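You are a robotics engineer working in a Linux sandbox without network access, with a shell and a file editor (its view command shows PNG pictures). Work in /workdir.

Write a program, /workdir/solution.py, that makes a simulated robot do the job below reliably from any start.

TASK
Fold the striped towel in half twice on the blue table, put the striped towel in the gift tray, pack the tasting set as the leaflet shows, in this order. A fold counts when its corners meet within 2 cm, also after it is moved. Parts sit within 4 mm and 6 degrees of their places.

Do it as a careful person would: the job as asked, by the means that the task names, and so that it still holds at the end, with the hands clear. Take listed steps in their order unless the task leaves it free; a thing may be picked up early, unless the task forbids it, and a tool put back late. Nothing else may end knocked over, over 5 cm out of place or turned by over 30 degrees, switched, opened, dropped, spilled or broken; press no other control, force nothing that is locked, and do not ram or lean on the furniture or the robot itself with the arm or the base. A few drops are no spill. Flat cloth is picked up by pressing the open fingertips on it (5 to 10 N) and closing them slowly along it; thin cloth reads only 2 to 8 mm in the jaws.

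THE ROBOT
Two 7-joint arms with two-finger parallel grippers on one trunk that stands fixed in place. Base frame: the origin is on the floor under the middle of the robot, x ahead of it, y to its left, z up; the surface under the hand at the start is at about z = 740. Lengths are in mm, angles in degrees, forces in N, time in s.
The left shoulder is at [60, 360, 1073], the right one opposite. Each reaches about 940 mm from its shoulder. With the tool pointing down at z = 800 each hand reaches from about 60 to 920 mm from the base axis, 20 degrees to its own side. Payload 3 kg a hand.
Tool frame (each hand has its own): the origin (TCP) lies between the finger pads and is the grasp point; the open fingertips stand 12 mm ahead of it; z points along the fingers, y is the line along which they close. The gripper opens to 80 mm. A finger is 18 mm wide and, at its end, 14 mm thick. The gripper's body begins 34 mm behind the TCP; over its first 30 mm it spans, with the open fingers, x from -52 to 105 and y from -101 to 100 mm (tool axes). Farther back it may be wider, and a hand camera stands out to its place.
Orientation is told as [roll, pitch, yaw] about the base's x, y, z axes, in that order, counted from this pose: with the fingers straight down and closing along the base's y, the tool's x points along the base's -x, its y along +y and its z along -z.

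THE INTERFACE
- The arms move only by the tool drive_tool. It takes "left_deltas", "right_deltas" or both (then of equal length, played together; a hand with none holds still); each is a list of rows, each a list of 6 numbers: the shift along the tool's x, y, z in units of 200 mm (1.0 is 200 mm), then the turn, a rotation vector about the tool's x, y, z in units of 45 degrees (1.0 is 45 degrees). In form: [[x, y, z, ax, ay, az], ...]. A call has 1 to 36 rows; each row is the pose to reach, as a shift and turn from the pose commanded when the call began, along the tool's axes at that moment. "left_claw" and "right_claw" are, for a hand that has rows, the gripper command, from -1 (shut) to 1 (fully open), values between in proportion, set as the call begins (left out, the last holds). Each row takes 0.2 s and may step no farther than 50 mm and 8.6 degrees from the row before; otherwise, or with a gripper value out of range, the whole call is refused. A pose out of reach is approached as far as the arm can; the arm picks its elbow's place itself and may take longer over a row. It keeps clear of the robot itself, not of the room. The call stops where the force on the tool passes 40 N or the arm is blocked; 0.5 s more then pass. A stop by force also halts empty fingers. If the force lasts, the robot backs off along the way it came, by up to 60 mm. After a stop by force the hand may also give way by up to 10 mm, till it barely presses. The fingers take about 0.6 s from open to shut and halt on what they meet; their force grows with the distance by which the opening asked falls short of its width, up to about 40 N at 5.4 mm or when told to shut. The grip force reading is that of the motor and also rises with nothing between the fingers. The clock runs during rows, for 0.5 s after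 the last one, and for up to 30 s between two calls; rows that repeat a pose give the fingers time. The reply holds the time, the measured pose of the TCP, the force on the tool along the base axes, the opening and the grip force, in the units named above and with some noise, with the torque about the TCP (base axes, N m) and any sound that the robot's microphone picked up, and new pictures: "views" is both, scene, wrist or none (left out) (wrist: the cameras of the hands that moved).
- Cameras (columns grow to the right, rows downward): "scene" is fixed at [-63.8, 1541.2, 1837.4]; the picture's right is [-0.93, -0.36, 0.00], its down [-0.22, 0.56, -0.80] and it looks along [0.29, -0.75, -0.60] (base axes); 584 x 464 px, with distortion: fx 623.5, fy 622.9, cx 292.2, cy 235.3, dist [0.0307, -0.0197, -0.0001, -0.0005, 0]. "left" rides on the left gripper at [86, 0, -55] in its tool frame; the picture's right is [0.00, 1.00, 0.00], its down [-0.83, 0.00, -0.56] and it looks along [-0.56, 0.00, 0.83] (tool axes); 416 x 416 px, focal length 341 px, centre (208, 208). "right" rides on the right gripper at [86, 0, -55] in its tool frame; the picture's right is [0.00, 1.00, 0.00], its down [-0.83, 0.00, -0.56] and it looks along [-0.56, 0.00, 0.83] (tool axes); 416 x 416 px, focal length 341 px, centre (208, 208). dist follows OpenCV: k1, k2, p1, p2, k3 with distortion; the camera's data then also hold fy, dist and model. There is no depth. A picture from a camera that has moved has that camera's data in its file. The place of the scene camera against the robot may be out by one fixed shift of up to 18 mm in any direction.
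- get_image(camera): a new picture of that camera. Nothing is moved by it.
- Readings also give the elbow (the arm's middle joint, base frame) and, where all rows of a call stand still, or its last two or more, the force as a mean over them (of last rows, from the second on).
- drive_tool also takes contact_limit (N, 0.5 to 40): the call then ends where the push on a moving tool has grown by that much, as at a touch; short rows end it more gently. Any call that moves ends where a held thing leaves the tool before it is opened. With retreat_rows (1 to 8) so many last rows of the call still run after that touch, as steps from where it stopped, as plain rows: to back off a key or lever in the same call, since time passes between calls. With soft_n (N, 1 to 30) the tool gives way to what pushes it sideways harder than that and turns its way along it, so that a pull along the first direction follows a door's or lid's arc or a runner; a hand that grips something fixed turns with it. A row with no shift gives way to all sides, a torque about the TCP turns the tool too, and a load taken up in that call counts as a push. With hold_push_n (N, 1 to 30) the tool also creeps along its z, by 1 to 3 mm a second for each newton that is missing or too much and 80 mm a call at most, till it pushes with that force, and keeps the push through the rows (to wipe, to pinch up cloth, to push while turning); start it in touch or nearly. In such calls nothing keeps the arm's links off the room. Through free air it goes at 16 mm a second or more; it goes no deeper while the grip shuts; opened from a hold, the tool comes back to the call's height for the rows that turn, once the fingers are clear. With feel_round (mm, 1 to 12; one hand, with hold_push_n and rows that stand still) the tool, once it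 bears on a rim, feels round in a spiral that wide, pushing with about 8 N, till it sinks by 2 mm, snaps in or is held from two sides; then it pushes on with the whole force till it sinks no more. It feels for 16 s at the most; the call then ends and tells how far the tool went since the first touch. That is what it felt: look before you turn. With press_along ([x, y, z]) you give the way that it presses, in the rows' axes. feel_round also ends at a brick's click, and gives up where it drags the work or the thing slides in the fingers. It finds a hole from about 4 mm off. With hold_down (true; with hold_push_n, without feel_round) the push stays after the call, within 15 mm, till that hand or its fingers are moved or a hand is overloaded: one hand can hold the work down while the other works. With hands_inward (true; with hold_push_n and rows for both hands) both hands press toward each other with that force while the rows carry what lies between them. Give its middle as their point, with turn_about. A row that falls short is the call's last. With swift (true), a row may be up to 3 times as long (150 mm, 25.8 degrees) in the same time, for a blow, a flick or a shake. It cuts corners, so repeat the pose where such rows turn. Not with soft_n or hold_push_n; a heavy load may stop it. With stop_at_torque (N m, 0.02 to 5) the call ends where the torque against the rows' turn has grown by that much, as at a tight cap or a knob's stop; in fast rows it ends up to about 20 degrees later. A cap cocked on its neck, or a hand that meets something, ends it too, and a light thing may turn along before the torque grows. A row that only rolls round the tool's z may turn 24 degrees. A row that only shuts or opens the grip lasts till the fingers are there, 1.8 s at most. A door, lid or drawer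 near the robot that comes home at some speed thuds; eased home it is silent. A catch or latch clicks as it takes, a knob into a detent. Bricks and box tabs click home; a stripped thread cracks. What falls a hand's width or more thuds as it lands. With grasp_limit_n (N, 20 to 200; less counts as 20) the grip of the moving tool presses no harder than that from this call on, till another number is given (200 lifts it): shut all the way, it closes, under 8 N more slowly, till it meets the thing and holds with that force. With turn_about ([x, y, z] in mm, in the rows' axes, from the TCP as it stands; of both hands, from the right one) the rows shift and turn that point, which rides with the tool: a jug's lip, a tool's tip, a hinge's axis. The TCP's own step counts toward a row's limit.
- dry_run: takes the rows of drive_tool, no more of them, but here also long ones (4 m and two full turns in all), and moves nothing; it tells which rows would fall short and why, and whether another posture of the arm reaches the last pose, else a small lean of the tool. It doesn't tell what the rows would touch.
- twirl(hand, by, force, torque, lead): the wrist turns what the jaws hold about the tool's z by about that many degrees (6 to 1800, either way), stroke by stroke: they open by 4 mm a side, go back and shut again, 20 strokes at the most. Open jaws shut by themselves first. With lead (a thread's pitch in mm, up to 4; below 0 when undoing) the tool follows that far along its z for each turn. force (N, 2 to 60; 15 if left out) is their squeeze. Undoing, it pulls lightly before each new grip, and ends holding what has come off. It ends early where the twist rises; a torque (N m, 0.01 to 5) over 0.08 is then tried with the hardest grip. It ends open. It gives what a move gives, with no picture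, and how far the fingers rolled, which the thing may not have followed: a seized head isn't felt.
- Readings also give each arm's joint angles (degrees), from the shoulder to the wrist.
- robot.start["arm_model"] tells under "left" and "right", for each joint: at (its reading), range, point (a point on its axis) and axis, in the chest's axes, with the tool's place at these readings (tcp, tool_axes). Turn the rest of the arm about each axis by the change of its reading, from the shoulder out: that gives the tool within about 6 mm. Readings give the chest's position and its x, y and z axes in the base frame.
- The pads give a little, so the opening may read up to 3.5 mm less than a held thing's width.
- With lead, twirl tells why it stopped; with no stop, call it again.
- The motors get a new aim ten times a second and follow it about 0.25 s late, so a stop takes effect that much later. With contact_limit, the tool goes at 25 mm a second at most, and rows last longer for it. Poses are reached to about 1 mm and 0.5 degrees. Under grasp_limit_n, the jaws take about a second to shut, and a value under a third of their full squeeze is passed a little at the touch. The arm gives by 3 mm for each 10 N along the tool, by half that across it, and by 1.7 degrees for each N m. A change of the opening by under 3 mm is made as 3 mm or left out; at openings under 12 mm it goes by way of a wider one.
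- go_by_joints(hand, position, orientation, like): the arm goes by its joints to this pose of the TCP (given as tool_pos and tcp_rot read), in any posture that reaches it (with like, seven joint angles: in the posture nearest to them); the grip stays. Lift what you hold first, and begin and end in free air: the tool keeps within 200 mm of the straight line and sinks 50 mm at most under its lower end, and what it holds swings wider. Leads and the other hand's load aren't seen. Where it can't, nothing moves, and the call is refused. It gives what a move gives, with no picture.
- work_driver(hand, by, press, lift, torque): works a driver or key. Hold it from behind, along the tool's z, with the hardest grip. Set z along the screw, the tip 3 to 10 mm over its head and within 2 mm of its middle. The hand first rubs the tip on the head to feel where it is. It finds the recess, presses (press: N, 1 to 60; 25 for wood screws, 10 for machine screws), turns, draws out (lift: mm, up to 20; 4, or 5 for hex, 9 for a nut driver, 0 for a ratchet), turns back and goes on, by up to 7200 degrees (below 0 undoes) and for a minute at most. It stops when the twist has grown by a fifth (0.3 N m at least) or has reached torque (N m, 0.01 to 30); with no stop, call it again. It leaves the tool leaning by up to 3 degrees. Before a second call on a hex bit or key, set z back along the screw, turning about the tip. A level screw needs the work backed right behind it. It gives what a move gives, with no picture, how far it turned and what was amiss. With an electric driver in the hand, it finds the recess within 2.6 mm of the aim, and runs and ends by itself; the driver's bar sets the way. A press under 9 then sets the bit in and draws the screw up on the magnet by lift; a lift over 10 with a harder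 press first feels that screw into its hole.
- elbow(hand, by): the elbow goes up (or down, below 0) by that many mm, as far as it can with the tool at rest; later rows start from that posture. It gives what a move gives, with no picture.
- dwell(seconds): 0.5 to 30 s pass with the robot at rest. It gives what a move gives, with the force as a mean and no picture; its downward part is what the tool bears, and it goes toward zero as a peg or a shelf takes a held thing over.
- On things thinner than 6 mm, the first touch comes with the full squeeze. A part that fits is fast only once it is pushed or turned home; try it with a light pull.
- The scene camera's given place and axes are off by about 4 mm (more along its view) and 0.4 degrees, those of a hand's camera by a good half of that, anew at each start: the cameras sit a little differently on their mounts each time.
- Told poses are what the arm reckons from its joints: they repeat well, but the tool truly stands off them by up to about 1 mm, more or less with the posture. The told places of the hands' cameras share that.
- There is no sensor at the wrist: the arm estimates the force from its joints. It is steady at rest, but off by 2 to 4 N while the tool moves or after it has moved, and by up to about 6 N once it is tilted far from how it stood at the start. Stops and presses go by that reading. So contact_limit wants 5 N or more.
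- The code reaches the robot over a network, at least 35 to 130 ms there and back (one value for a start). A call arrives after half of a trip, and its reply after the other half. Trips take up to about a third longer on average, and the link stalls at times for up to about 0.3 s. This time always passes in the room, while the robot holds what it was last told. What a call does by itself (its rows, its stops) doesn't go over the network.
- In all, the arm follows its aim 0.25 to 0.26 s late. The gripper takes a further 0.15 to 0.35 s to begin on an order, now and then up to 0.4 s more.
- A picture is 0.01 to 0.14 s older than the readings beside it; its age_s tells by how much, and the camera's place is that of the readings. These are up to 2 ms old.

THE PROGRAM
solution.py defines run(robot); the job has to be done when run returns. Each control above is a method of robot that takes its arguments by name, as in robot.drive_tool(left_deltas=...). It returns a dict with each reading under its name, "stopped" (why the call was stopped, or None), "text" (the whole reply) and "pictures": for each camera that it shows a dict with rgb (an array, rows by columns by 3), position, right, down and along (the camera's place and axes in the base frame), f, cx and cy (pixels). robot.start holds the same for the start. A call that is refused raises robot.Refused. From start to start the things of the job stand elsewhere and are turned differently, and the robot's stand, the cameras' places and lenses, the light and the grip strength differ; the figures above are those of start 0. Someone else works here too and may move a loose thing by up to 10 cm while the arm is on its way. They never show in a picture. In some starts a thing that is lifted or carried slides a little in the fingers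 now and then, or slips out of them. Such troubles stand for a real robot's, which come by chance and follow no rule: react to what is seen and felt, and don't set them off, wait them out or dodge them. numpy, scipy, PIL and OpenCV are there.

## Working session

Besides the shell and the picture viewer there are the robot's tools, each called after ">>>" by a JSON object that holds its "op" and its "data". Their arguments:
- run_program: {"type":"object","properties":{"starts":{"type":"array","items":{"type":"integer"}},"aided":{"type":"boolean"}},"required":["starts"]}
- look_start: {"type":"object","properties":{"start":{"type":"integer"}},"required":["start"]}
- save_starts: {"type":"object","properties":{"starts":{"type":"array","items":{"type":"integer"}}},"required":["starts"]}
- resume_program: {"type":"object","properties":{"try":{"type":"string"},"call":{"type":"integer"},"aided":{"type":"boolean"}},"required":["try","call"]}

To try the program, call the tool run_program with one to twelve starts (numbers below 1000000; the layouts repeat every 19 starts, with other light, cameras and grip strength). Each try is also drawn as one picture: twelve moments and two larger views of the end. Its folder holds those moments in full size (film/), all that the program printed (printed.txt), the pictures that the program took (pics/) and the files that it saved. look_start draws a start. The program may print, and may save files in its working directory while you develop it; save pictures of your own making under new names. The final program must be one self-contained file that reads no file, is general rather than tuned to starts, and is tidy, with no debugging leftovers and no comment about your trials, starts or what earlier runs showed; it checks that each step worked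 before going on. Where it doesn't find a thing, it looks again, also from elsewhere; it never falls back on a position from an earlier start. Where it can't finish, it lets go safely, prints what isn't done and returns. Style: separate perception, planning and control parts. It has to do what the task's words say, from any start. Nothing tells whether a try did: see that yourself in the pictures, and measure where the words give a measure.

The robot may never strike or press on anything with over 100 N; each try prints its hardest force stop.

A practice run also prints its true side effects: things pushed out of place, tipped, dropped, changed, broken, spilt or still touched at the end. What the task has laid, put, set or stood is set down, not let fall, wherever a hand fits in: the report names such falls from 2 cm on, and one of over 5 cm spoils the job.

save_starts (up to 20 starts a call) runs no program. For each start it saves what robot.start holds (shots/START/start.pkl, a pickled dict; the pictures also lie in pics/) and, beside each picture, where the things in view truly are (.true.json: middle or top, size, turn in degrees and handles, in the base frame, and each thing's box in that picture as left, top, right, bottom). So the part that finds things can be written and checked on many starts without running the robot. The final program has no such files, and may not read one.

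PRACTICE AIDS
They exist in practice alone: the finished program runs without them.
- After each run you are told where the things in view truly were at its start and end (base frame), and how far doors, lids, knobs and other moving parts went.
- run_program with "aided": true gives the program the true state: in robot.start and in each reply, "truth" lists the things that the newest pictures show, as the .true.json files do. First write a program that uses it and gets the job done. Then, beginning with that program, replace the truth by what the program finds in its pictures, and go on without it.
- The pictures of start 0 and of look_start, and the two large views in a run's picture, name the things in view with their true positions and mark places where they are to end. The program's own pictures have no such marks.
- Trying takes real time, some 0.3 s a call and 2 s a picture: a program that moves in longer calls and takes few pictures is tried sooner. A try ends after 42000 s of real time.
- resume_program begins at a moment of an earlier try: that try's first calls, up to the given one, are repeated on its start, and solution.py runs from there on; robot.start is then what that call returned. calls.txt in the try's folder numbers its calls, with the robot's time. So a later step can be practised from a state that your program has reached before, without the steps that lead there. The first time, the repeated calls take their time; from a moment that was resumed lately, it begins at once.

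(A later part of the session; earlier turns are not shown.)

```bash
cd /workdir; cat src/j_job*
```

```text
# ======================================================================================
# The job
# ======================================================================================

class Worker:
    """Gets the hands about the table and finds out what is on it."""

    def __init__(self, robot):
        self.rig, self.scene = Rig(robot), None
        self.held = {}  # by hand, the part in its jaws, in the tool's axes
        self.lost_at = {}  # by name, where a part was last

    def way(self, hand, goal):
        start = self.rig.pose(hand)
        points, lowest = hand_points(70), np.clip(min(start[0][2], goal[0][2]) - TABLE, 110, 200)
        if hand in self.held:
            points, lowest = np.vstack([points, hull(self.held[hand])]), 0
        return route(self.scene, hand, start, goal, points, lowest)

    def go(self, goals, **options):
        self.rig.move({hand: self.way(hand, goal) for hand, goal in goals.items()}, **options)

    def rest(self, hand, aside=0.0):
        """Takes an empty hand out of the way, to its own side."""
        contorted, aside = self.rig.is_contorted(hand), max(aside, SIDE[hand] * self.rig.pose(hand)[0][1])
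        pose = rest_pose(hand, aside, 340 if contorted else 240)
        try:
            self.go({hand: pose})
        except OutOfReach:
            contorted = True
        if contorted:
            self.rig.straighten(hand, pose[0])

    def travel(self, hand, goal, **options):
        """Takes one hand anywhere; the other makes room first."""
        if self.rig.is_contorted(hand) and hand not in self.held:
            self.rest(hand)
        other, way = OTHER[hand], self.way(hand, goal)
        aside = max(SIDE[other] * backed(pose, back)[0][1] for pose in way for back in (0, 150)) + 330
        if SIDE[other] * self.rig.pose(other)[0][1] < aside:
            self.rest(other, aside + 25)
        self.rig.move({hand: way}, **options)

    def look_from(self, poses):
        """Views from a pair of poses that are high enough to be reached in a straight line."""
        self.rig.move({hand: [pose] for hand, pose in poses.items()}, jaws=64)
        return self.rig.look(*HANDS)

    def survey(self):
        views = []
        for ahead, aside in ((520, 295), (650, 200), (600, 450)):
            views += self.look_from({hand: look_pose(above((ahead, SIDE[hand] * aside), 0), 600, 0, 26) for hand in HANDS})
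            table = find_table(views)
            towel = table and find_cloth(views, table, 2)
            if towel is not None:
                break
        else:
            raise Trouble("the table and the towel were not found")
        for poses in survey_poses(table, strip_middle(towel)):
            views += self.look_from(poses)
        table, tray = find_table(views), find_tray(views)
        if tray is None:
            views += self.look_from(survey_poses(table, strip_middle(towel) - 150)[0])
            tray = find_tray(views)
        if tray is None:
            raise Trouble("the tray was not found")
        self.scene = Scene(views, table, tray, towel)
        self.scene.loose = self.scene.find_parts(views, 0.5)

    def watch(self, target, distance, twists):
        """Views of a point, from several sides, by the nearer hand."""
        hand, views = min(HANDS, key=lambda each: apart(target, SHOULDER[each])), []
        for twist in twists:
            self.travel(hand, watch_pose(self.scene, hand, target, distance, twist), jaws=64)
            views += self.rig.look(hand)
        return views

    def search(self, name, place, empty):
        """Looks for a part round a place, then closely at what seems to be it; notes where that was wrong."""
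        scene, views = self.scene, self.watch(above(place, 20), 450, (-25, 45))
        scene.update(scene.find_parts(views, 0.65))
        scene.loose.pop(name, None)
        for _ in range(3):
            part = scene.spot(views, name, empty)
            if part is None or part.score < 0.1:
                return
            place = centre(part)
            if part.score < 0.45 or not stands_on_table(part):
                part = scene.examine(self.watch(place, 290, (-40, 50, 140)), name, place[:2])
            if part and part.score > 0.17:
                scene.loose[name] = part
                return
            empty.append(place)

    def find(self, name):
        """Where a loose part is; if that is not known, it is looked for where it was last, then all over the table."""
        scene, empty = self.scene, []
        places = [self.lost_at[name]] if name in self.lost_at else []
        places += [(scene.table.edge + ahead, y) for y, ahead in ((350, 180), (350, 450), (0, 250), (-400, 150), (-400, 420))]
        for place in sorted(places, key=lambda each: apart(each, places[0])):
            if name not in scene.loose:
                with suppress(OutOfReach):
                    self.search(name, place, empty)
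        if name not in scene.loose:
            raise Trouble(f"the {name} was not found")
        return scene.loose[name]

    def watch_tray(self, twists):
        """Views of the whole tray, whose place is taken anew from them."""
        tray = self.scene.tray
        views = self.watch(above(0.3 * tray.middle + 0.7 * tray.compartment(), 15), 470, twists)
        self.scene.move_tray(find_tray(views) or tray)
        return views


class Packer(Worker):
    """Handles the parts of the tasting set."""

    def confirm(self, hand, part):
        """The exact place of a part below the hand, if it is still about there."""
        view, = self.rig.look(hand)
        if stands_on_table(part):
            rough = best_match([view], [paint_likeness(view)], part, 15, 3.0)
            exact = measure_standing(view, rough)
            if rough.score > 0.25 and exact.score > 0.5:
                return exact
        else:
            exact = measure_free([view], part, 1, 2)
            if exact.score > 0.4 and norm(centre(exact) - centre(part)) < 8:
                return part._replace(foot=part.foot + centre(exact) - centre(part))
        raise Trouble(f"the {part.name} is not where it should be")

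    def pick(self, name, option):
        rig, hand, part = self.rig, option.hand, self.scene.loose[name]
        self.travel(hand, hover_pose(part, option), jaws=opening_for(part))
        self.lost_at[name] = self.scene.loose.pop(name).foot
        part = self.confirm(hand, part)
        rig.move({hand: [hover_pose(part, option, 24)]}, 30)
        part = self.confirm(hand, part)
        pose = grip_pose(part, option)
        rig.move({hand: [hover_pose(part, option, 18)]})
        if rig.feel(hand, pose, 5) and norm(rig.pose(hand)[0] - pose[0]) > (4 if stands_on_table(part) else 10):
            raise Trouble(f"the fingers met something at the {name}")
        rig.set_jaws([hand], 0, grasp_limit_n=25)
        widths = [KINDS[name].width] if tilt(part) < 10 else [2 * section.radius for section in KINDS[name].sections]
        if all(abs(rig.gap(hand) - width + 1) > 3.5 for width in widths):
            raise Trouble(f"the jaws missed the {name}")
        held = in_tool(part, rig.pose(hand))
        self.held[hand] = held._replace(foot=held.foot - Y * centre(held)[1])

    def measure_grip(self, hand, view):
        """Checks how the part sits in the jaws."""
        held = self.held[hand]
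        if self.rig.gap(hand) < KINDS[held.name].width - 6:
            raise Trouble(f"the {held.name} has slipped out")
        part = measure_held(view, in_base(held, view.tool))
        self.held[hand] = in_tool(part, view.tool)
        return self.held[hand]

    def release(self, hand, rise, opening=0.0):
        part = in_base(self.held.pop(hand), self.rig.pose(hand))
        self.lost_at[part.name] = part.foot
        self.rig.set_jaws([hand], max(self.rig.gap(hand) + 11, opening))
        self.rig.move({hand: [backed(self.rig.pose(hand), rise)]}, 25)

    def set_down(self, hand, spot):
        rig, name = self.rig, self.held[hand].name
        option = table_option(self.scene, hand, upright(name, spot), [wrist_angles(hand, rig.pose(hand))[1]])
        self.travel(hand, grip_pose(upright(name, spot, 22), option))
        held = self.measure_grip(hand, *rig.look(hand))
        rig.feel(hand, setting_pose(held, rig.pose(hand), spot - Z * 5))
        self.scene.loose[name] = upright(name, in_base(held, rig.pose(hand)).foot)
        self.release(hand, 50)

    def stand_up(self, name):
        """Takes a fallen part one step toward standing on its foot."""
        grip, angle = righting(self.scene, self.scene.loose[name])
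        self.pick(name, grip)
        spot = free_spot(self.scene, name, self.lost_at[name], [grip.hand], room=165, reach=620)[0]
        pose = landing(self.scene, grip.hand, self.held[grip.hand], spot, angle)
        self.travel(grip.hand, shifted(pose, Z * 22))
        self.rig.feel(grip.hand, shifted(pose, -Z * 5))
        self.release(grip.hand, 60, 76)

    def is_seated(self, hand):
        part = in_base(self.held[hand], self.rig.pose(hand))
        return part.foot[2] - TABLE < 0.6 * SEATS[part.name].home + 0.4 * SEATS[part.name].entry

    def insert(self, option):
        """Lowers the part in the jaws into its seat; if it catches, it feels round, and then aims anew."""
        rig, scene, hand = self.rig, self.scene, option.hand
        name = self.held[hand].name
        seat = SEATS[name]
        for _ in range(4):
            self.travel(hand, aim_pose(name, scene.tray.hole(seat.hole), option))
            view, = rig.look(hand)
            held, target = self.measure_grip(hand, view), measure_seat(view, scene, name)
            if target.support < 0.5:
                self.watch_tray((-25, 45))
                continue
            scene.move_tray(scene.tray._replace(middle=scene.tray.middle + target.values - scene.tray.hole(seat.hole)))
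            over = setting_pose(held, view.tool, above(target.values, seat.entry + 4))
            rig.move({hand: [shifted(over, Z * 56), over]}, 30)
            rig.move({hand: [over]})
            rig.feel(hand, shifted(over, Z * (seat.home - seat.entry - 8)), 2.5)
            if not self.is_seated(hand):
                rig.stay([hand], 2, hold_push_n=8, feel_round=2.5)
            if self.is_seated(hand):
                return
        raise Trouble(f"the {name} does not go in")

    def press_home(self, hand, lid):
        """Presses a caddy's lid down with the fingertips, ever harder, till it snaps on."""
        rig = self.rig
        home = (lid.foot + Z * (tallness(lid.name) + 12), rig.pose(hand)[1])
        rig.move({hand: [shifted(home, Z * 16)] * 3}, jaws=20)
        rig.feel(hand, shifted(home, -Z * 3))
        if rig.pose(hand)[0][2] > home[0][2] + 5:
            raise Trouble(f"the {lid.name} lies askew")
        for push in (12, 30):
            if not rig.heard_snap:
                rig.stay([hand], 8, hold_push_n=push)
        if not rig.heard_snap:
            rig.play({hand: [shifted(rig.pose(hand), -Z * depth) for depth in np.linspace(1, 16, 16)]})
        rig.shift([hand], Z * 30)

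    def finish(self, name, option):
        """Presses a part home if it needs that, and checks that it sits in its seat."""
        scene, hand, seat = self.scene, option.hand, SEATS[name]
        home = upright(name, scene.tray.hole(seat.hole), seat.home)
        if seat.snaps:
            self.press_home(hand, home)
        self.travel(hand, aim_pose(name, home.foot, option), jaws=64)
        part = measure_standing(*self.rig.look(hand), home)
        if part.score < 0.5 or apart(part.foot, home.foot) > 5:
            raise Trouble(f"the {name} is not in its seat")
        scene.packed[name] = part

    def pack(self, name):
        """Packs a part, or else brings it within reach of the hand that can."""
        scene, part = self.scene, self.scene.loose[name]
        seatings = sorted(seat_option(scene, hand, name) for hand in HANDS)
        self.rig.heard_snap = False
        if scene.is_home(part):
            self.travel(seatings[0].hand, hover_pose(scene.loose.pop(name), seatings[0], 40))
            return self.finish(name, seatings[0])
        for seating in seatings:
            grip = table_option(scene, seating.hand, part, [seating.pitch])
            if grip.cost < FEASIBLE / 2 and seating.cost < seatings[0].cost + FEASIBLE / 2:
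                self.pick(name, grip)
                self.insert(seating)
                self.release(grip.hand, 30)
                return self.finish(name, seating)
        grip, spot = relocation(scene, name, [seatings[0].hand])
        self.pick(name, grip)
        self.set_down(grip.hand, spot)

    def put_away(self, hand):
        """Sets the part in the jaws down on a free spot, or failing that where the hand is."""
        rig, part = self.rig, in_base(self.held[hand], self.rig.pose(hand))
        if tilt(part) < 30:
            with suppress(Trouble):
                return self.set_down(hand, free_spot(self.scene, part.name, part.foot, [hand])[0])
        if rig.gap(hand) > 8:
            height = underside(in_base(self.held[hand], rig.pose(hand)))
            rig.feel(hand, shifted(rig.pose(hand), -Z * (height + 5)))

    def free_hands(self):
        """Lets go of whatever is still in the jaws and lifts the open hands."""
        rig = self.rig
        for hand in HANDS:
            if hand in self.held:
                rig.stay([hand], 6)
            with suppress(Trouble):
                if hand in self.held and rig.gap(hand) > 8:
                    self.put_away(hand)
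            if hand in self.held:
                self.lost_at[self.held.pop(hand).name] = rig.pose(hand)[0]
            if rig.pose(hand)[0][2] < TABLE + 150:
                rig.set_jaws([hand], max(rig.gap(hand), 66))
                with suppress(Trouble):
                    rig.move({hand: [backed(rig.pose(hand), 60)]}, 25)

    def keep_at(self, name, step, done):
        """Takes a step with a part till the aim is reached; after any trouble the part is found and stood up again."""
        for _ in range(12):
            part = self.find(name)
            if tilt(part) < 10 and done(part):
                return
            try:
                (step if tilt(part) < 10 else self.stand_up)(name)
            except Trouble as trouble:
                print(f"Trying again: {trouble}.")
                self.free_hands()
            if name in self.scene.packed:
                return
        raise Trouble(f"the {name} could not be handled")

    def pack_set(self):
        for name in SEATS:
            self.keep_at(name, self.pack, lambda part: False)


class Folder(Packer):
    """Handles the towel."""

    def move_aside(self, name):
        """Takes a part out of the way of the folding; the other hand holds the towel down if the part touches it."""
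        rig, scene = self.rig, self.scene
        part, (grip, spot) = scene.loose[name], relocation(scene, name, least_y=folding_limit(scene)[1] + 15)
        self.pick(name, grip)
        if scene.touches_towel(part):
            other, (anchor, pull) = OTHER[grip.hand], parting(scene, part)
            self.go({other: backed(anchor, 45)}, jaws=50)
            rig.press_on_cloth(other, anchor, 50, 9, hold_down=True)
            rig.shift([grip.hand], Z * 1.5, pull + Z * 1.5, step=6)
            rig.shift([grip.hand], Z * 30, step=15)
            rig.move({other: [backed(anchor, 120)]})
        self.set_down(grip.hand, spot)

    def clear_for_folding(self):
        far, left = folding_limit(self.scene)
        for name in SEATS:
            self.keep_at(name, self.move_aside, lambda part: part.foot[0] > far or part.foot[1] > left)

    def inspect_towel(self, place, folds):
        """Measures the towel, which is expected near a place and folded so often; tells how often it is."""
        scene = self.scene
        for _ in range(3):
            self.go(close_poses(place), jaws=64)
            views = self.rig.look(*HANDS)
            scene.table = measure_edge(views, scene.table)
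            corners = find_cloth(views, scene.table, 2 * 2 ** folds)
            if corners is not None and count_folds(corners) is not None:
                scene.towel = corners
                return count_folds(corners)
            place = place + (50, 0) if corners is None else corners.mean(0) + (20, 0)
        raise Trouble("the towel does not lie as it should")

    def fold_once(self):
        rig, plan = self.rig, first_fold(self.scene)
        rig.shift(["left"], Y * 120, jaws=42)
        for hand in HANDS[::-1]:
            self.go({hand: shifted(plan[hand][0], Z * 45)}, jaws=42)
            rig.pinch(hand, plan[hand][0], 42, 6)
        rig.move({hand: hang + hang[-1:] * 3 for hand, (_, hang, _) in plan.items()}, 25)
        rig.move({hand: lay for hand, (_, _, lay) in plan.items()}, 20)
        rig.set_jaws(HANDS, 40)
        rig.shift(HANDS, (0, -8, 20), Z * 170, step=25)
        rig.shift(["left"], (-60, 240, 60))
        return np.mean([lay[-1][0][:2] for _, _, lay in plan.values()], 0) + (0, STRIP_WIDTH / 2), 1

    def draw_to_edge(self):
        """Slides the strip till its near end overhangs the table's edge."""
        rig, strip = self.rig, self.scene.towel
        pose, shift = (above(strip[:2].mean(0) + (44, 0), 1), attitude(0)), 1.04 * slide_to_edge(self.scene.table, strip)
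        self.go({"left": shifted(close_poses(strip.mean(0))["left"], Y * 120), "right": shifted(pose, Z * 34)}, jaws=50)
        rig.press_on_cloth("right", pose, 50, 5)
        rig.shift(["right"], X * shift, X * shift, step=6, hold_push_n=5)
        rig.shift(["right"], Z * 60, step=25)
        return strip.mean(0) + (shift, 0), 1

    def scoop_up(self, plan):
        """Takes the overhanging end of the strip in both hands; if one misses it, it is let go again."""
        rig = self.rig
        ways_in = {hand: [shifted(scoop[0], (70, SIDE[hand] * 30, 50)), *scoop[:2]] for hand, (scoop, _, _) in plan.items()}
        rig.move({hand: way[:1] for hand, way in ways_in.items()}, jaws=80)
        rig.move({hand: way[1:] for hand, way in ways_in.items()}, 25)
        rig.move({hand: scoop[2:3] for hand, (scoop, _, _) in plan.items()}, 12)
        rig.move({hand: scoop[3:] for hand, (scoop, _, _) in plan.items()}, 6, 3)
        for opening in plan["left"][1]:
            rig.move({hand: [rig.pose(hand), closing[opening]] for hand, (_, closing, _) in plan.items()}, 9, jaws=opening)
        if min(map(rig.gap, HANDS)) < 1.3:
            rig.set_jaws(HANDS, 80)
            rig.move({hand: way[::-1] for hand, way in ways_in.items()}, 25)
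            raise Trouble("the jaws missed the towel's end")

    def fold_again(self):
        rig, strip = self.rig, self.scene.towel
        plan = second_fold(self.scene.table, strip)
        self.scoop_up(plan)
        rig.move({hand: page[:3] for hand, (_, _, page) in plan.items()}, 20)
        rig.move({hand: page[3:] for hand, (_, _, page) in plan.items()}, 15)
        far, (right, left) = strip[2:, 0].mean(), strip[2:, 1]
        ends = [blue_begins([view], far + 6, right + 8, left - 8, 2, (18, 8, 3)) for view in rig.look(*HANDS)]
        rig.move({hand: [page_landing(hand, rig.pose(hand), np.clip(end, far - 3, far + 18))] for hand, end in zip(HANDS, ends)}, 12)
        rig.set_jaws(HANDS, 24)
        rig.move({hand: page_retreat(hand, rig.pose(hand)) for hand in HANDS}, 15)
        rig.move({hand: [shifted(rig.pose(hand), (0, SIDE[hand] * 70, 60))] for hand in HANDS})
        return strip[2:].mean(0) - (PACKAGE_DEPTH / 2, 0), 2

    def let_go_of_towel(self):
        """Lowers the hands that pinch the towel, opens them and lifts them."""
        rig = self.rig
        hands = [hand for hand in HANDS if rig.gap(hand) < 12]
        if hands:
            with suppress(Trouble):
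                rig.move({hand: [shifted(rig.pose(hand), Z * min(TABLE + 45 - rig.pose(hand)[0][2], 0))] for hand in hands}, 20)
            rig.set_jaws(hands, 36)
            rig.shift(hands, Z * 120)

    def fold_towel(self):
        expected = self.scene.towel.mean(0), 0
        for _ in range(9):
            folds = self.inspect_towel(*expected)
            if folds == 2:
                return
            at_edge = abs(slide_to_edge(self.scene.table, self.scene.towel)) < 3.5
            try:
                expected = self.fold_once() if folds == 0 else self.fold_again() if at_edge else self.draw_to_edge()
            except Trouble as trouble:
                print(f"Trying again: {trouble}.")
                self.let_go_of_towel()
                self.free_hands()
        raise Trouble("the towel could not be folded")

    def lay_in_tray(self):
        rig, scene = self.rig, self.scene
        corner, facing = scene.towel[1], DIAGONAL
        for _ in range(3):
            pinch, path = drag_to_tray(scene, corner, facing)
            try:
                self.travel("right", shifted(pinch, Z * 42), jaws=56)
                rig.pinch("right", pinch, 56, 8)
                rig.move({"right": path}, 25)
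            except Trouble as trouble:
                print(f"Trying again: {trouble}.")
            corner = rig.pose("right")[0]
            self.let_go_of_towel()
            views = self.watch_tray([30])
            if lies_in_tray(cloth_patch(views, scene.table, 15), scene.tray):
                return
            patch = cloth_patch(self.watch(above(corner, 10), 520, (-25, 45)), scene.table, 10)
            if patch is None:
                break
            corner = min(rectangle(patch), key=lambda each: apart(each, corner))
            facing = wrap(bearing(corner - rectangle(patch).mean(0)), -90)
        raise Trouble("the towel does not lie within the tray")

    def check_result(self):
        """Looks the tray over, and puts back a part that has left its seat."""
        scene, views = self.scene, self.watch_tray([30])
        likenesses = [paint_likeness(view) for view in views]
        for name in sorted(set(SEATS) - {seat.base for seat in SEATS.values()}):
            if best_match(views, likenesses, scene.packed[name], 6, 1.5).score < 0.25:
                self.lost_at[name] = scene.packed.pop(name).foot
                self.keep_at(name, self.pack, lambda part: False)
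        if not lies_in_tray(cloth_patch(views, scene.table, 15), scene.tray):
            raise Trouble("the towel no longer lies within the tray")


def run(robot):
    worker = Folder(robot)
    steps = [("look at the table", worker.survey), ("make room for folding", worker.clear_for_folding),
             ("fold the towel twice", worker.fold_towel), ("put the towel in the tray", worker.lay_in_tray),
             ("pack the tasting set", worker.pack_set), ("check the result", worker.check_result)]
    try:
        while steps:
            steps[0][1]()
            steps.pop(0)
    except (Trouble, robot.Refused) as trouble:
        print(f"Stopped: {trouble}. Not done: {', '.join(what for what, _ in steps)}.")
    if worker.scene:
        worker.free_hands()
        for hand in HANDS:
            with suppress(Trouble):
                worker.rest(hand)
```

```bash
cd /workdir; cat src/h_plan.py
```

```text
# ======================================================================================
# Planning
# ======================================================================================

# ---------------------------------------------------------------- poses, reach and room

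CLUTTER_HEIGHT = 280.0
FEASIBLE = 40.0  # the highest cost of a pose that can still be taken


def shifted(pose, shift):
    return pose[0] + shift, pose[1]


def backed(pose, distance):
    """The pose drawn back along the fingers."""
    return shifted(pose, -distance * pose[1][:, 2])


def look_pose(target, distance, yaw, pitch):
    """The pose from which the hand's camera has a point in the middle of its picture."""
    rotation = attitude(yaw, pitch)
    return target - rotation @ (CAMERA_AT + distance * CAMERA_ALONG), rotation


def twisted(hand, place, twist):
    """The yaw that is turned inward by a twist from the line that leads from a shoulder to a place."""
    return bearing(place[:2] - SHOULDER[hand]) - SIDE[hand] * twist


def wrist_angles(hand, pose):
    """The tool's twist, pitch and roll."""
    roll, pitch, yaw = Rotation.from_matrix(pose[1] @ attitude(0)).as_euler("xyz", degrees=True)
    return np.array([wrap(SIDE[hand] * (twisted(hand, pose[0], 0) - yaw), 45), pitch, roll])


def strain(hand, pose):
    """How far a pose lies outside the arm's easy reach."""
    wrist = backed(pose, 212)[0]
    radius = apart(wrist, SHOULDER[hand])
    stretch = max(325 - radius, np.hypot(radius - 88, wrist[2] - 1073) - 690, 0)
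    return stretch + 2 * max(abs(wrist_angles(hand, pose)[0] - 45) - 150, 0)


def overbend(hand, pose):
    """By how much the fingers point farther outward than the wrist bends."""
    wrist = backed(pose, 212)[0]
    forearm = 0.105 * apart(wrist, SHOULDER[hand]) + 0.07 * wrist[2] - 98
    return max(np.degrees(np.arcsin(pose[1][:2, 2] @ unit(wrist[:2] - SHOULDER[hand]))) + 4 - forearm, 0)


def overreach(hand, places):
    """How far places lie too deep in the other arm's half."""
    return np.maximum(-SIDE[hand] * places[..., 1] - 150, 0)


def lattice(xs, ys, z):
    return np.stack(np.meshgrid(xs, ys, [z]), -1).reshape(-1, 3)


def hand_points(opening):
    """Points on the underside of the hand's body, wrist, camera and fingers, in the tool's axes."""
    across = opening / 2 + np.array([0, 14, 26])
    return np.concatenate([lattice([-26, 0, 26], np.linspace(-101, 101, 9), -36), lattice([-45, 45], [-45, 45], -200),
                           lattice([-52], [-16, 16], -33), lattice([65, 85, 105], [-14, 14], -42),
                           lattice([-11, 11], [-across[2], across[2]], -15),
                           lattice([-9, 9], np.r_[-across[:2], across[:2]], 12)])


def placed(points, pose):
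    return pose[0] + points @ pose[1].T


def obstacles(scene, points, but_at=None):
    """For the tray's walls, its floor and each part: the level distances of points from it, and the z of its top."""
    parts = [(apart(points, centre(part)) - PART_RADIUS, TABLE + top(part)) for part in scene.parts(but_at)]
    return [(scene.tray.from_walls(points), TABLE + TRAY_HEIGHT), (scene.tray.outside(points), TABLE + TRAY_FLOOR), *parts]


def clutter_gap(scene, points):
    return np.maximum(scene.from_clutter(points), points[..., 2] - TABLE - CLUTTER_HEIGHT).min(-1)


def cost(scene, hand, poses, opening, but_at=None):
    """How near the worst of some poses comes to other things and to the end of the arm's reach."""
    def of(pose):
        points = placed(hand_points(opening), pose)
        gaps = [np.maximum(distances, points[:, 2] - height).min() for distances, height in obstacles(scene, points, but_at)]
        shares = [strain(hand, pose) / 20, 1 - clutter_gap(scene, points) / 20, *(1 - np.array(gaps) / 11)]
        return FEASIBLE * (np.clip(shares, 0, None) ** 2).sum()

    return max(map(of, poses))


def route(scene, hand, start, goal, points, lowest):
    """Poses that carry the points from start to goal, round the shoulder and the clutter and low over the rest."""
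    first, last = wrist_angles(hand, start), wrist_angles(hand, goal)
    inmost = min(350, apart(start[0], SHOULDER[hand]), apart(goal[0], SHOULDER[hand]))

    def level(bulge, early, late):
        pieces = max((apart(start[0], goal[0]) + bulge) / 35, np.abs(last - first).max() / 6.5 / (late - early))
        for t in np.linspace(0, 1, int(pieces) + 2):
            position = (1 - t) * start[0] + t * goal[0] - X * bulge * np.sin(np.pi * t)
            outward = position[:2] - SHOULDER[hand]
            position[:2] = SHOULDER[hand] + outward * max(1, inmost / norm(outward))
            twist, pitch, roll = first + (last - first) * np.clip((t - early) / (late - early), 0, 1)
            yield position, attitude(twisted(hand, position, twist), pitch, roll)

    def effort(poses):
        gaps = clutter_gap(scene, np.array([placed(points, pose) for pose in poses]))
        return len(poses) + ((30 - gaps).clip(0) ** 2).sum() / 15

    def rise(pose):
        under = placed(points, pose)
        floor = np.max([np.where(distances < 15, height, TABLE) for distances, height in obstacles(scene, under)], 0)
        return max((floor + 18 - under[:, 2]).max(), TABLE + lowest - pose[0][2])

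    poses = min((list(level(bulge, *spell)) for bulge in (0, 70, 140) for spell in ((0, 1), (0, 0.5), (0.5, 1))), key=effort)
    needed = np.array([pose[0][2] + rise(pose) for pose in poses])
    needed[[0, -1]] = np.maximum(needed[[0, -1]], (start[0][2], goal[0][2]))
    slope = max(22, abs(goal[0][2] - start[0][2]) / len(poses))
    steps = np.abs(np.subtract.outer(np.arange(len(poses)), np.arange(len(poses))))
    heights = (needed - slope * (steps - 1).clip(0)).max(1)
    return [(np.r_[position[:2], height], rotation) for (position, rotation), height in zip(poses, heights)] + [goal]


def rest_pose(hand, aside, height=260.0):
    """A relaxed pose, some way out to the hand's own side."""
    place = np.array([400.0, SIDE[hand] * max(aside, 400.0)])
    return above(place, height), attitude(twisted(hand, place, 0))


def survey_poses(table, towel_y):
    """Pairs of poses from which the table is seen from different sides."""
    return [{hand: look_pose(above((table.edge + ahead, towel_y + SIDE[hand] * aside), 0), 560, SIDE[hand] * yaw, 8)
             for hand in HANDS} for ahead, aside, yaw in ((390, 400, 45), (260, 300, -45))]


def close_poses(place):
    """A pair of poses from which the towel is seen from both sides."""
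    return {hand: look_pose(above(place + (30, SIDE[hand] * 120), 0), 420, -SIDE[hand] * 20, 12) for hand in HANDS}


def watch_pose(scene, hand, target, distance, twist):
    """The easiest pose, near a given twist, from which a point is seen."""
    poses = [look_pose(target, distance, twisted(hand, target, twist + more), pitch)
             for pitch in (12, 22, 0, 34, -12, 46) for more in (0, 40, 90)]
    return min(poses, key=lambda pose: cost(scene, hand, [pose], 64))


# ---------------------------------------------------------------- handling the parts

Option = namedtuple("Option", "cost hand yaw pitch")
TWISTS, LEANS = range(-100, 200, 10), (0, -12, 12, -24, 24, 35)
LEAN_OVER = 49  # as far as the hand can lean near the table
HOVER = 80.0  # the tool's height over a part from which that is measured


def opening_for(part):
    return 76 if tilt(part) > 10 else max(KINDS[part.name].width + 14, 40)


def grip_pose(part, option):
    """The pose in which the jaws hold a part, near its upper end."""
    along, lean = KINDS[part.name].grip, np.sin(np.radians(option.pitch))
    point = part.foot + part.axes[:, 2] * (along if tilt(part) < 120 else tallness(part.name) - along)
    point = point + 6 * lean * heading(option.yaw) * (tilt(part) > 10)
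    return above(point, max(point[2] - TABLE, underside(part) + 15) + 9 * abs(lean)), attitude(option.yaw, option.pitch)


def hover_pose(part, option, height=HOVER):
    pose = grip_pose(part, option)
    return backed(pose, TABLE + top(part) - pose[0][2] + height)


def aim_pose(name, place, option):
    """The pose from which both a part in the jaws and its seat are in view."""
    pose = grip_pose(upright(name, place, SEATS[name].entry + 62), option)
    return shifted(pose, -36 * pose[1][:, 0])


def rated_grip(scene, part, hand, yaw, pitch):
    option = Option(0, hand, yaw, pitch)
    poses = [grip_pose(part, option), hover_pose(part, option)]
    return option._replace(cost=cost(scene, hand, poses, opening_for(part), centre(part)) + overreach(hand, part.foot)
                           + 4 * overbend(hand, poses[0]) + 0.02 * abs(wrist_angles(hand, poses[0])[0] - 20) + 0.4 * abs(pitch))


def table_option(scene, hand, part, pitches=LEANS):
    """The best way to take an upright part or to set it down."""
    return min(rated_grip(scene, part, hand, twisted(hand, part.foot, twist), pitch) for twist in TWISTS for pitch in pitches)


def seat_option(scene, hand, name):
    """The best way to put a part in its seat."""
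    def rated(twist, pitch):
        option = Option(0, hand, twisted(hand, place, twist), pitch)
        home = grip_pose(part, option)
        crowding = cost(scene, hand, [home, shifted(home, Z * 70), aim_pose(name, place, option)], opening_for(part) - 4, place)
        return option._replace(cost=crowding + abs(pitch) + 0.05 * abs(wrap(option.yaw - scene.tray.row, 0, 180)) + 0.02 * abs(twist - 20))

    place = scene.tray.hole(SEATS[name].hole)
    part = upright(name, place, SEATS[name].home)
    return min(rated(twist, pitch) for twist in TWISTS for pitch in LEANS[:3])


def free_spot(scene, name, near, hands, least_y=-np.inf, room=110.0, reach=720.0):
    """A place for a part, as near to another as may be, that some hands reach; and what it lacks."""
    table, places = scene.table, MAP[::6, ::6].reshape(-1, 3)
    x, y = places[:, 0], places[:, 1]
    lacks = [table.edge + room - 40 - x, table.right + room - 50 - y, y - table.left + room - 50, least_y - y,
             room + 30 - scene.from_clutter(places), room - scene.tray.outside(places)]
    for hand in hands:
        radii = apart(places, SHOULDER[hand])
        lacks += [360 - radii, radii - reach, overreach(hand, places - SIDE[hand] * Y * 30)]
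    lacks += [room - apart(places, centre(part)) for part in scene.parts() if part.name != name]
    lack = np.clip(lacks, 0, None).sum(0)
    best = np.argmin(apart(places, near) + 20 * lack)
    return places[best], lack[best]


def relocation(scene, name, hands=(), least_y=-np.inf):
    """How to take an upright part, and where to stand it so that some hands reach it."""
    part, plans = scene.loose[name], []
    for hand in HANDS:
        option = table_option(scene, hand, part)
        spot, lack = free_spot(scene, name, part.foot, {hand, *hands}, least_y)
        plans.append((option.cost + lack, option, spot))
    return min(plans, key=lambda plan: plan[0])[1:]


def righting(scene, part):
    """How to take a fallen part, and the tilt toward which to turn it.

    Where there is room, the hand leans toward its top to take it and back to put it down, which turns it
    toward upright. Else the part is only laid where there is such room.
    """
    angle, pointing = tilt(part), bearing(part.axes[:, 2])
    yaws = np.arange(0, 360, 15) if angle > 170 else pointing + np.array([0, 180])
    grips = [rated_grip(scene, part, hand, yaw, pitch) for hand in HANDS for yaw in yaws for pitch in (*LEANS, LEAN_OVER)]
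    raising = [grip for grip in grips if grip.cost < FEASIBLE and grip.pitch >= min(angle - 30, LEAN_OVER)
               and (angle > 170 or grip.yaw == pointing)]
    return (min(raising), 0) if raising else (min(grips), min(KINDS[part.name].tilts, key=lambda each: abs(each - angle)))


def landing(scene, hand, held, spot, angle):
    """The pose that rests the part in the jaws on a spot, as near to a tilt as the table lets the hand lean."""
    def resting_pose(twist, lean):
        rotation = attitude(twisted(hand, spot, twist), lean)
        return resting(held.name, spot[:2], 0, rotation @ held.axes).foot - rotation @ held.foot, rotation

    def lift(pose):
        return max(TABLE + 2 - placed(hand_points(60), pose)[:, 2].min(), 0)

    def shortfall(lean):
        pose = resting_pose(0, lean)
        return abs(tilt(in_base(held, pose)) - angle) + lift(pose) ** 2 / 3

    def awkwardness(twist):
        pose = resting_pose(twist, lean)
        part = in_base(held, pose)
        onward = rated_grip(scene, part, hand, bearing(part.axes[:, 2]), LEAN_OVER).cost if tilt(part) > 45 else 0
        return cost(scene, hand, [pose, backed(pose, 60)], 76) + 4 * overbend(hand, pose) + onward + 0.03 * abs(twist - 120)

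    lean = min(range(-45, LEAN_OVER), key=shortfall)
    pose = resting_pose(min(TWISTS, key=awkwardness), lean)
    return shifted(pose, Z * lift(pose))


def in_tool(part, pose):
    return part._replace(foot=(part.foot - pose[0]) @ pose[1], axes=pose[1].T @ part.axes)


def in_base(part, pose):
    return part._replace(foot=placed(part.foot, pose), axes=pose[1] @ part.axes)


def setting_pose(held, pose, foot):
    """The pose, turned as little as may be from another, that stands the part in the jaws upright on a point."""
    axis = np.cross(pose[1] @ held.axes[:, 2], Z)
    rotation = Rotation.from_rotvec(axis / np.sinc(np.arcsin(norm(axis)) / np.pi)).as_matrix() @ pose[1]
    return foot - rotation @ held.foot, rotation


# ---------------------------------------------------------------- folding the towel

PINCH_INSET, STRIP_SETBACK, OVERHANG = 8.0, 35.0, 15.0
DIAGONAL = -127.0  # the way from the folded towel's open corner to its closed one
PAGE_YAW = {"left": -90.0, "right": 90.0}


def strip_middle(towel):
    """The y at which the towel is folded: near where it lies, and where both hands get at the table's edge."""
    return float(np.clip(towel[:, 1].mean() - 10, -25, 30))


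def folding_limit(scene):
    """The x and y up to which folding needs the table clear."""
    far, left = scene.towel.max(0)
    return np.array([max(scene.table.edge + 440, far + 100), max(strip_middle(scene.towel) + 215, left + 35)])


def parting(scene, part):
    """Where one hand holds the towel down, and the level pull by which the other frees a part that touches it."""
    outward = bearing(part.foot[:2] - scene.towel.mean(0))

    def crowding(swerve):
        end = part.foot + 70 * heading(outward + swerve)
        gaps = [apart(end, centre(other)) for other in scene.parts(part.foot)]
        return 0.1 * abs(swerve) - min(*gaps, scene.from_clutter(end) - 40, 110)

    anchor = above(part.foot - 175 * heading(outward), 0), attitude(outward, -12)
    return anchor, 70 * heading(outward + min(range(-40, 41, 20), key=crowding))


def middle_line(towel):
    """The direction and the ends of the open towel's middle line, whether or not a corner is crumpled."""
    yaw = np.median([wrap(bearing(edge), 0, 90) for edge in np.roll(towel, -1, 0) - towel])
    along, across = (towel @ turn(Z, yaw)[:2, :2]).T
    middle = np.median(across - np.array([1, -1, -1, 1]) * (TOWEL_WIDTH / 2 - 2))
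    return yaw, [above(end.mean() * heading(yaw) + middle * heading(yaw + 90), 0) for end in (along[:2], along[2:])]


def first_fold(scene):
    """Both hands pinch the middle line, lift the towel till its halves hang together, and lay it down sideways.

    Gives for each hand the pinch, the path that hangs the towel and the path that lays it.
    """
    yaw, (near, far) = middle_line(scene.towel)
    inward, left = heading(yaw) * PINCH_INSET, heading(yaw + 90) * 1.5
    pinches = {"right": near + inward + left, "left": far - inward + left}
    landing = above((scene.table.edge + STRIP_SETBACK + PINCH_INSET, strip_middle(scene.towel) - STRIP_WIDTH / 2), 0)
    ends = {"right": landing, "left": landing + X * apart(*pinches.values())}

    def awkwardness(lean):
        poses = [(pinches["left"] + Z * 12, attitude(yaw, lean)), (ends["left"] + Z * 19, attitude(0, lean))]
        return max(strain("left", pose) ** 2 / 10 - min(clutter_gap(scene, placed(hand_points(42), pose)), 0) for pose in poses) - lean

    lean = min(range(0, -24, -4), key=awkwardness)
    leans = {"left": lean, "right": lean if strain("right", (landing, attitude(0, lean))) == 0 else 0}
    plan, width = {}, STRIP_WIDTH
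    for hand in HANDS:
        pinch = (pinches[hand], attitude(yaw, leans[hand]))
        path = [(ends[hand] + (0, back, height), attitude(0, leans[hand])) for back, height in
                ((width + 67, width + 25), (width + 52, width + 8), (width - 30, width - 14), (52, 72), (18, 35), (0, 19))]
        plan[hand] = pinch, [shifted(pinch, Z * 72), shifted(pinch, Z * (width + 27)), path[0]], path[1:]
    return plan


def slide_to_edge(table, strip):
    """How far along x the strip has to go for its near end to overhang the table's edge."""
    return table.edge - OVERHANG + TOWEL_DEPTH - strip[2:, 0].mean()


def page_pose(hand, x, y, height, lean):
    """A pose with the jaws closing along x, their tips leaning forward."""
    return above((x, y), height), turn(Y, -lean) @ attitude(PAGE_YAW[hand])


def fingertip_pose(hand, x, y, height, lean, opening):
    """The page pose that brings the lower fingertip to a place."""
    position, rotation = page_pose(hand, x, y, height, lean)
    return position + turn(Y, -lean) @ (opening / 2, 0, 12), rotation


def second_fold(table, strip):
    """Both hands scoop up the end that overhangs the table's edge and turn it over like a page.

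    Gives for each hand the fingertip's path, the poses in which the jaws close to each opening, and the page's path.
    """
    edge, far = table.edge, strip[2:, 0].mean()
    crease, drift = far - PACKAGE_DEPTH, strip[3, 1] - strip[0, 1] + 4
    plan = {}
    for hand, y in (("left", strip[0, 1] - 22), ("right", strip[0, 1] - 171)):
        scoop = [fingertip_pose(hand, edge + x, y, height, lean, 80) for x, height, lean in
                 ((-26, 100, 18), (-26, 25, 18), (-20, -18, 18), (-8, -18, 18), (0, 0, 26), (6, 14, 30))]
        closing = {opening: fingertip_pose(hand, edge + 7, y, height, 30, opening)
                   for opening, height in ((50, 17), (24, 19), (0, 20))}
        page = [page_pose(hand, x, y + share * drift, height, lean) for x, share, height, lean in
                ((edge + 35, 0.3, 72, 20), (crease - 30, 0.6, 129, 8), (crease + 19, 1, 144, 0),
                 (crease + 69, 1, 116, -13), (far - 35, 1, 69, -22))]
        plan[hand] = scoop, closing, page
    return plan


def page_landing(hand, pose, far):
    """The pose that lays the page's end on the far end of the lower half."""
    return page_pose(hand, far - 15, pose[0][1], 28, -22)


def page_retreat(hand, pose):
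    """The path on which the opened jaws leave the laid page."""
    x, y, height = pose[0] - Z * TABLE
    return [page_pose(hand, x + ahead, y, height + up, lean) for ahead, up, lean in ((22, 4, -22), (24, 40, -11), (-40, 150, 0))]


def trail(start, facing, controls):
    """A pinch pulled along a cubic curve: its places, the way the towel then points, and how slantwise it is pulled."""
    t = np.linspace(0, 1, 41)[:, None]
    places = (1 - t) ** 3 * start + 3 * t * (1 - t) * ((1 - t) * controls[0] + t * controls[1]) + t ** 3 * controls[2]
    facings, slants = [facing], []
    for step in np.diff(places, axis=0):
        slants.append(np.radians(wrap(bearing(step) - facings[-1])))
        facings.append(facings[-1] + np.degrees(slants[-1] - 2 * np.arctan(np.tan(slants[-1] / 2) * np.exp(-norm(step) / 130))))
    return places[1:], np.array(facings[1:]), np.array(slants)


def drag_to_tray(scene, corner, facing):
    """The right hand pinches the closed corner and draws the folded towel, which trails it, into the compartment.

    Gives the pinch and the path.
    """
    start, edge = corner - 16 * heading(facing)[:2], scene.table.edge
    final = wrap(scene.tray.row + DIAGONAL, -90, 180)
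    ends = [scene.tray.compartment() + reach * heading(final)[:2] for reach in (100, 94, 88)]
    end = min(ends, key=lambda place: cost(scene, "right", [(above(place, 60), attitude(final + 180, 12))], 36) // 10)

    def badness(values):
        places, facings, slants = trail(start, facing, [values[:2], values[2:], end])
        lengths, radii = apart(places, np.vstack([start, places[:-1]])), apart(places, SHOULDER["right"])
        x, middle = places[:, 0], places[:, 0] - 100 * heading(facings)[:, 0]
        excess = [315 - radii, radii - 780, edge + 40 - x, edge + 100 - middle,
                  x - max(end[0], edge + 340), middle - max(end[0] + 100, edge + 310)]
        return (facings[-1] - final) ** 2 + lengths @ (0.02 + 0.1 * slants ** 4) + (np.clip(excess, 0, None) ** 2).mean(1).sum()

    guesses = [np.r_[start + 100 * heading(outset)[:2], end - 150 * heading(final)[:2]] for outset in (facing, -60)]
    fits = [minimize(badness, guess, method="Nelder-Mead", options={"maxfev": 400, "xatol": 2, "fatol": 0.2}) for guess in guesses]
    values = min(fits, key=lambda fit: fit.fun).x
    places, facings, _ = trail(start, facing, [values[:2], values[2:], end])
    gone = np.cumsum(apart(places, np.vstack([start, places[:-1]])))
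    left = gone[-1] - gone
    heights, leans = np.minimum(np.minimum(25 + 0.8 * gone, 70), 40 + 0.5 * left), 12 * (1 - left / 150).clip(0)
    path = [(above(place, height), attitude(angle + 180, lean)) for place, height, angle, lean in zip(places, heights, facings, leans)]
    pinch = above(start, 22 if scene.tray.covers(start, 35) else 3), attitude(facing + 180)
    return pinch, path[1::2] + [shifted(path[-1], -Z * 11)]
```

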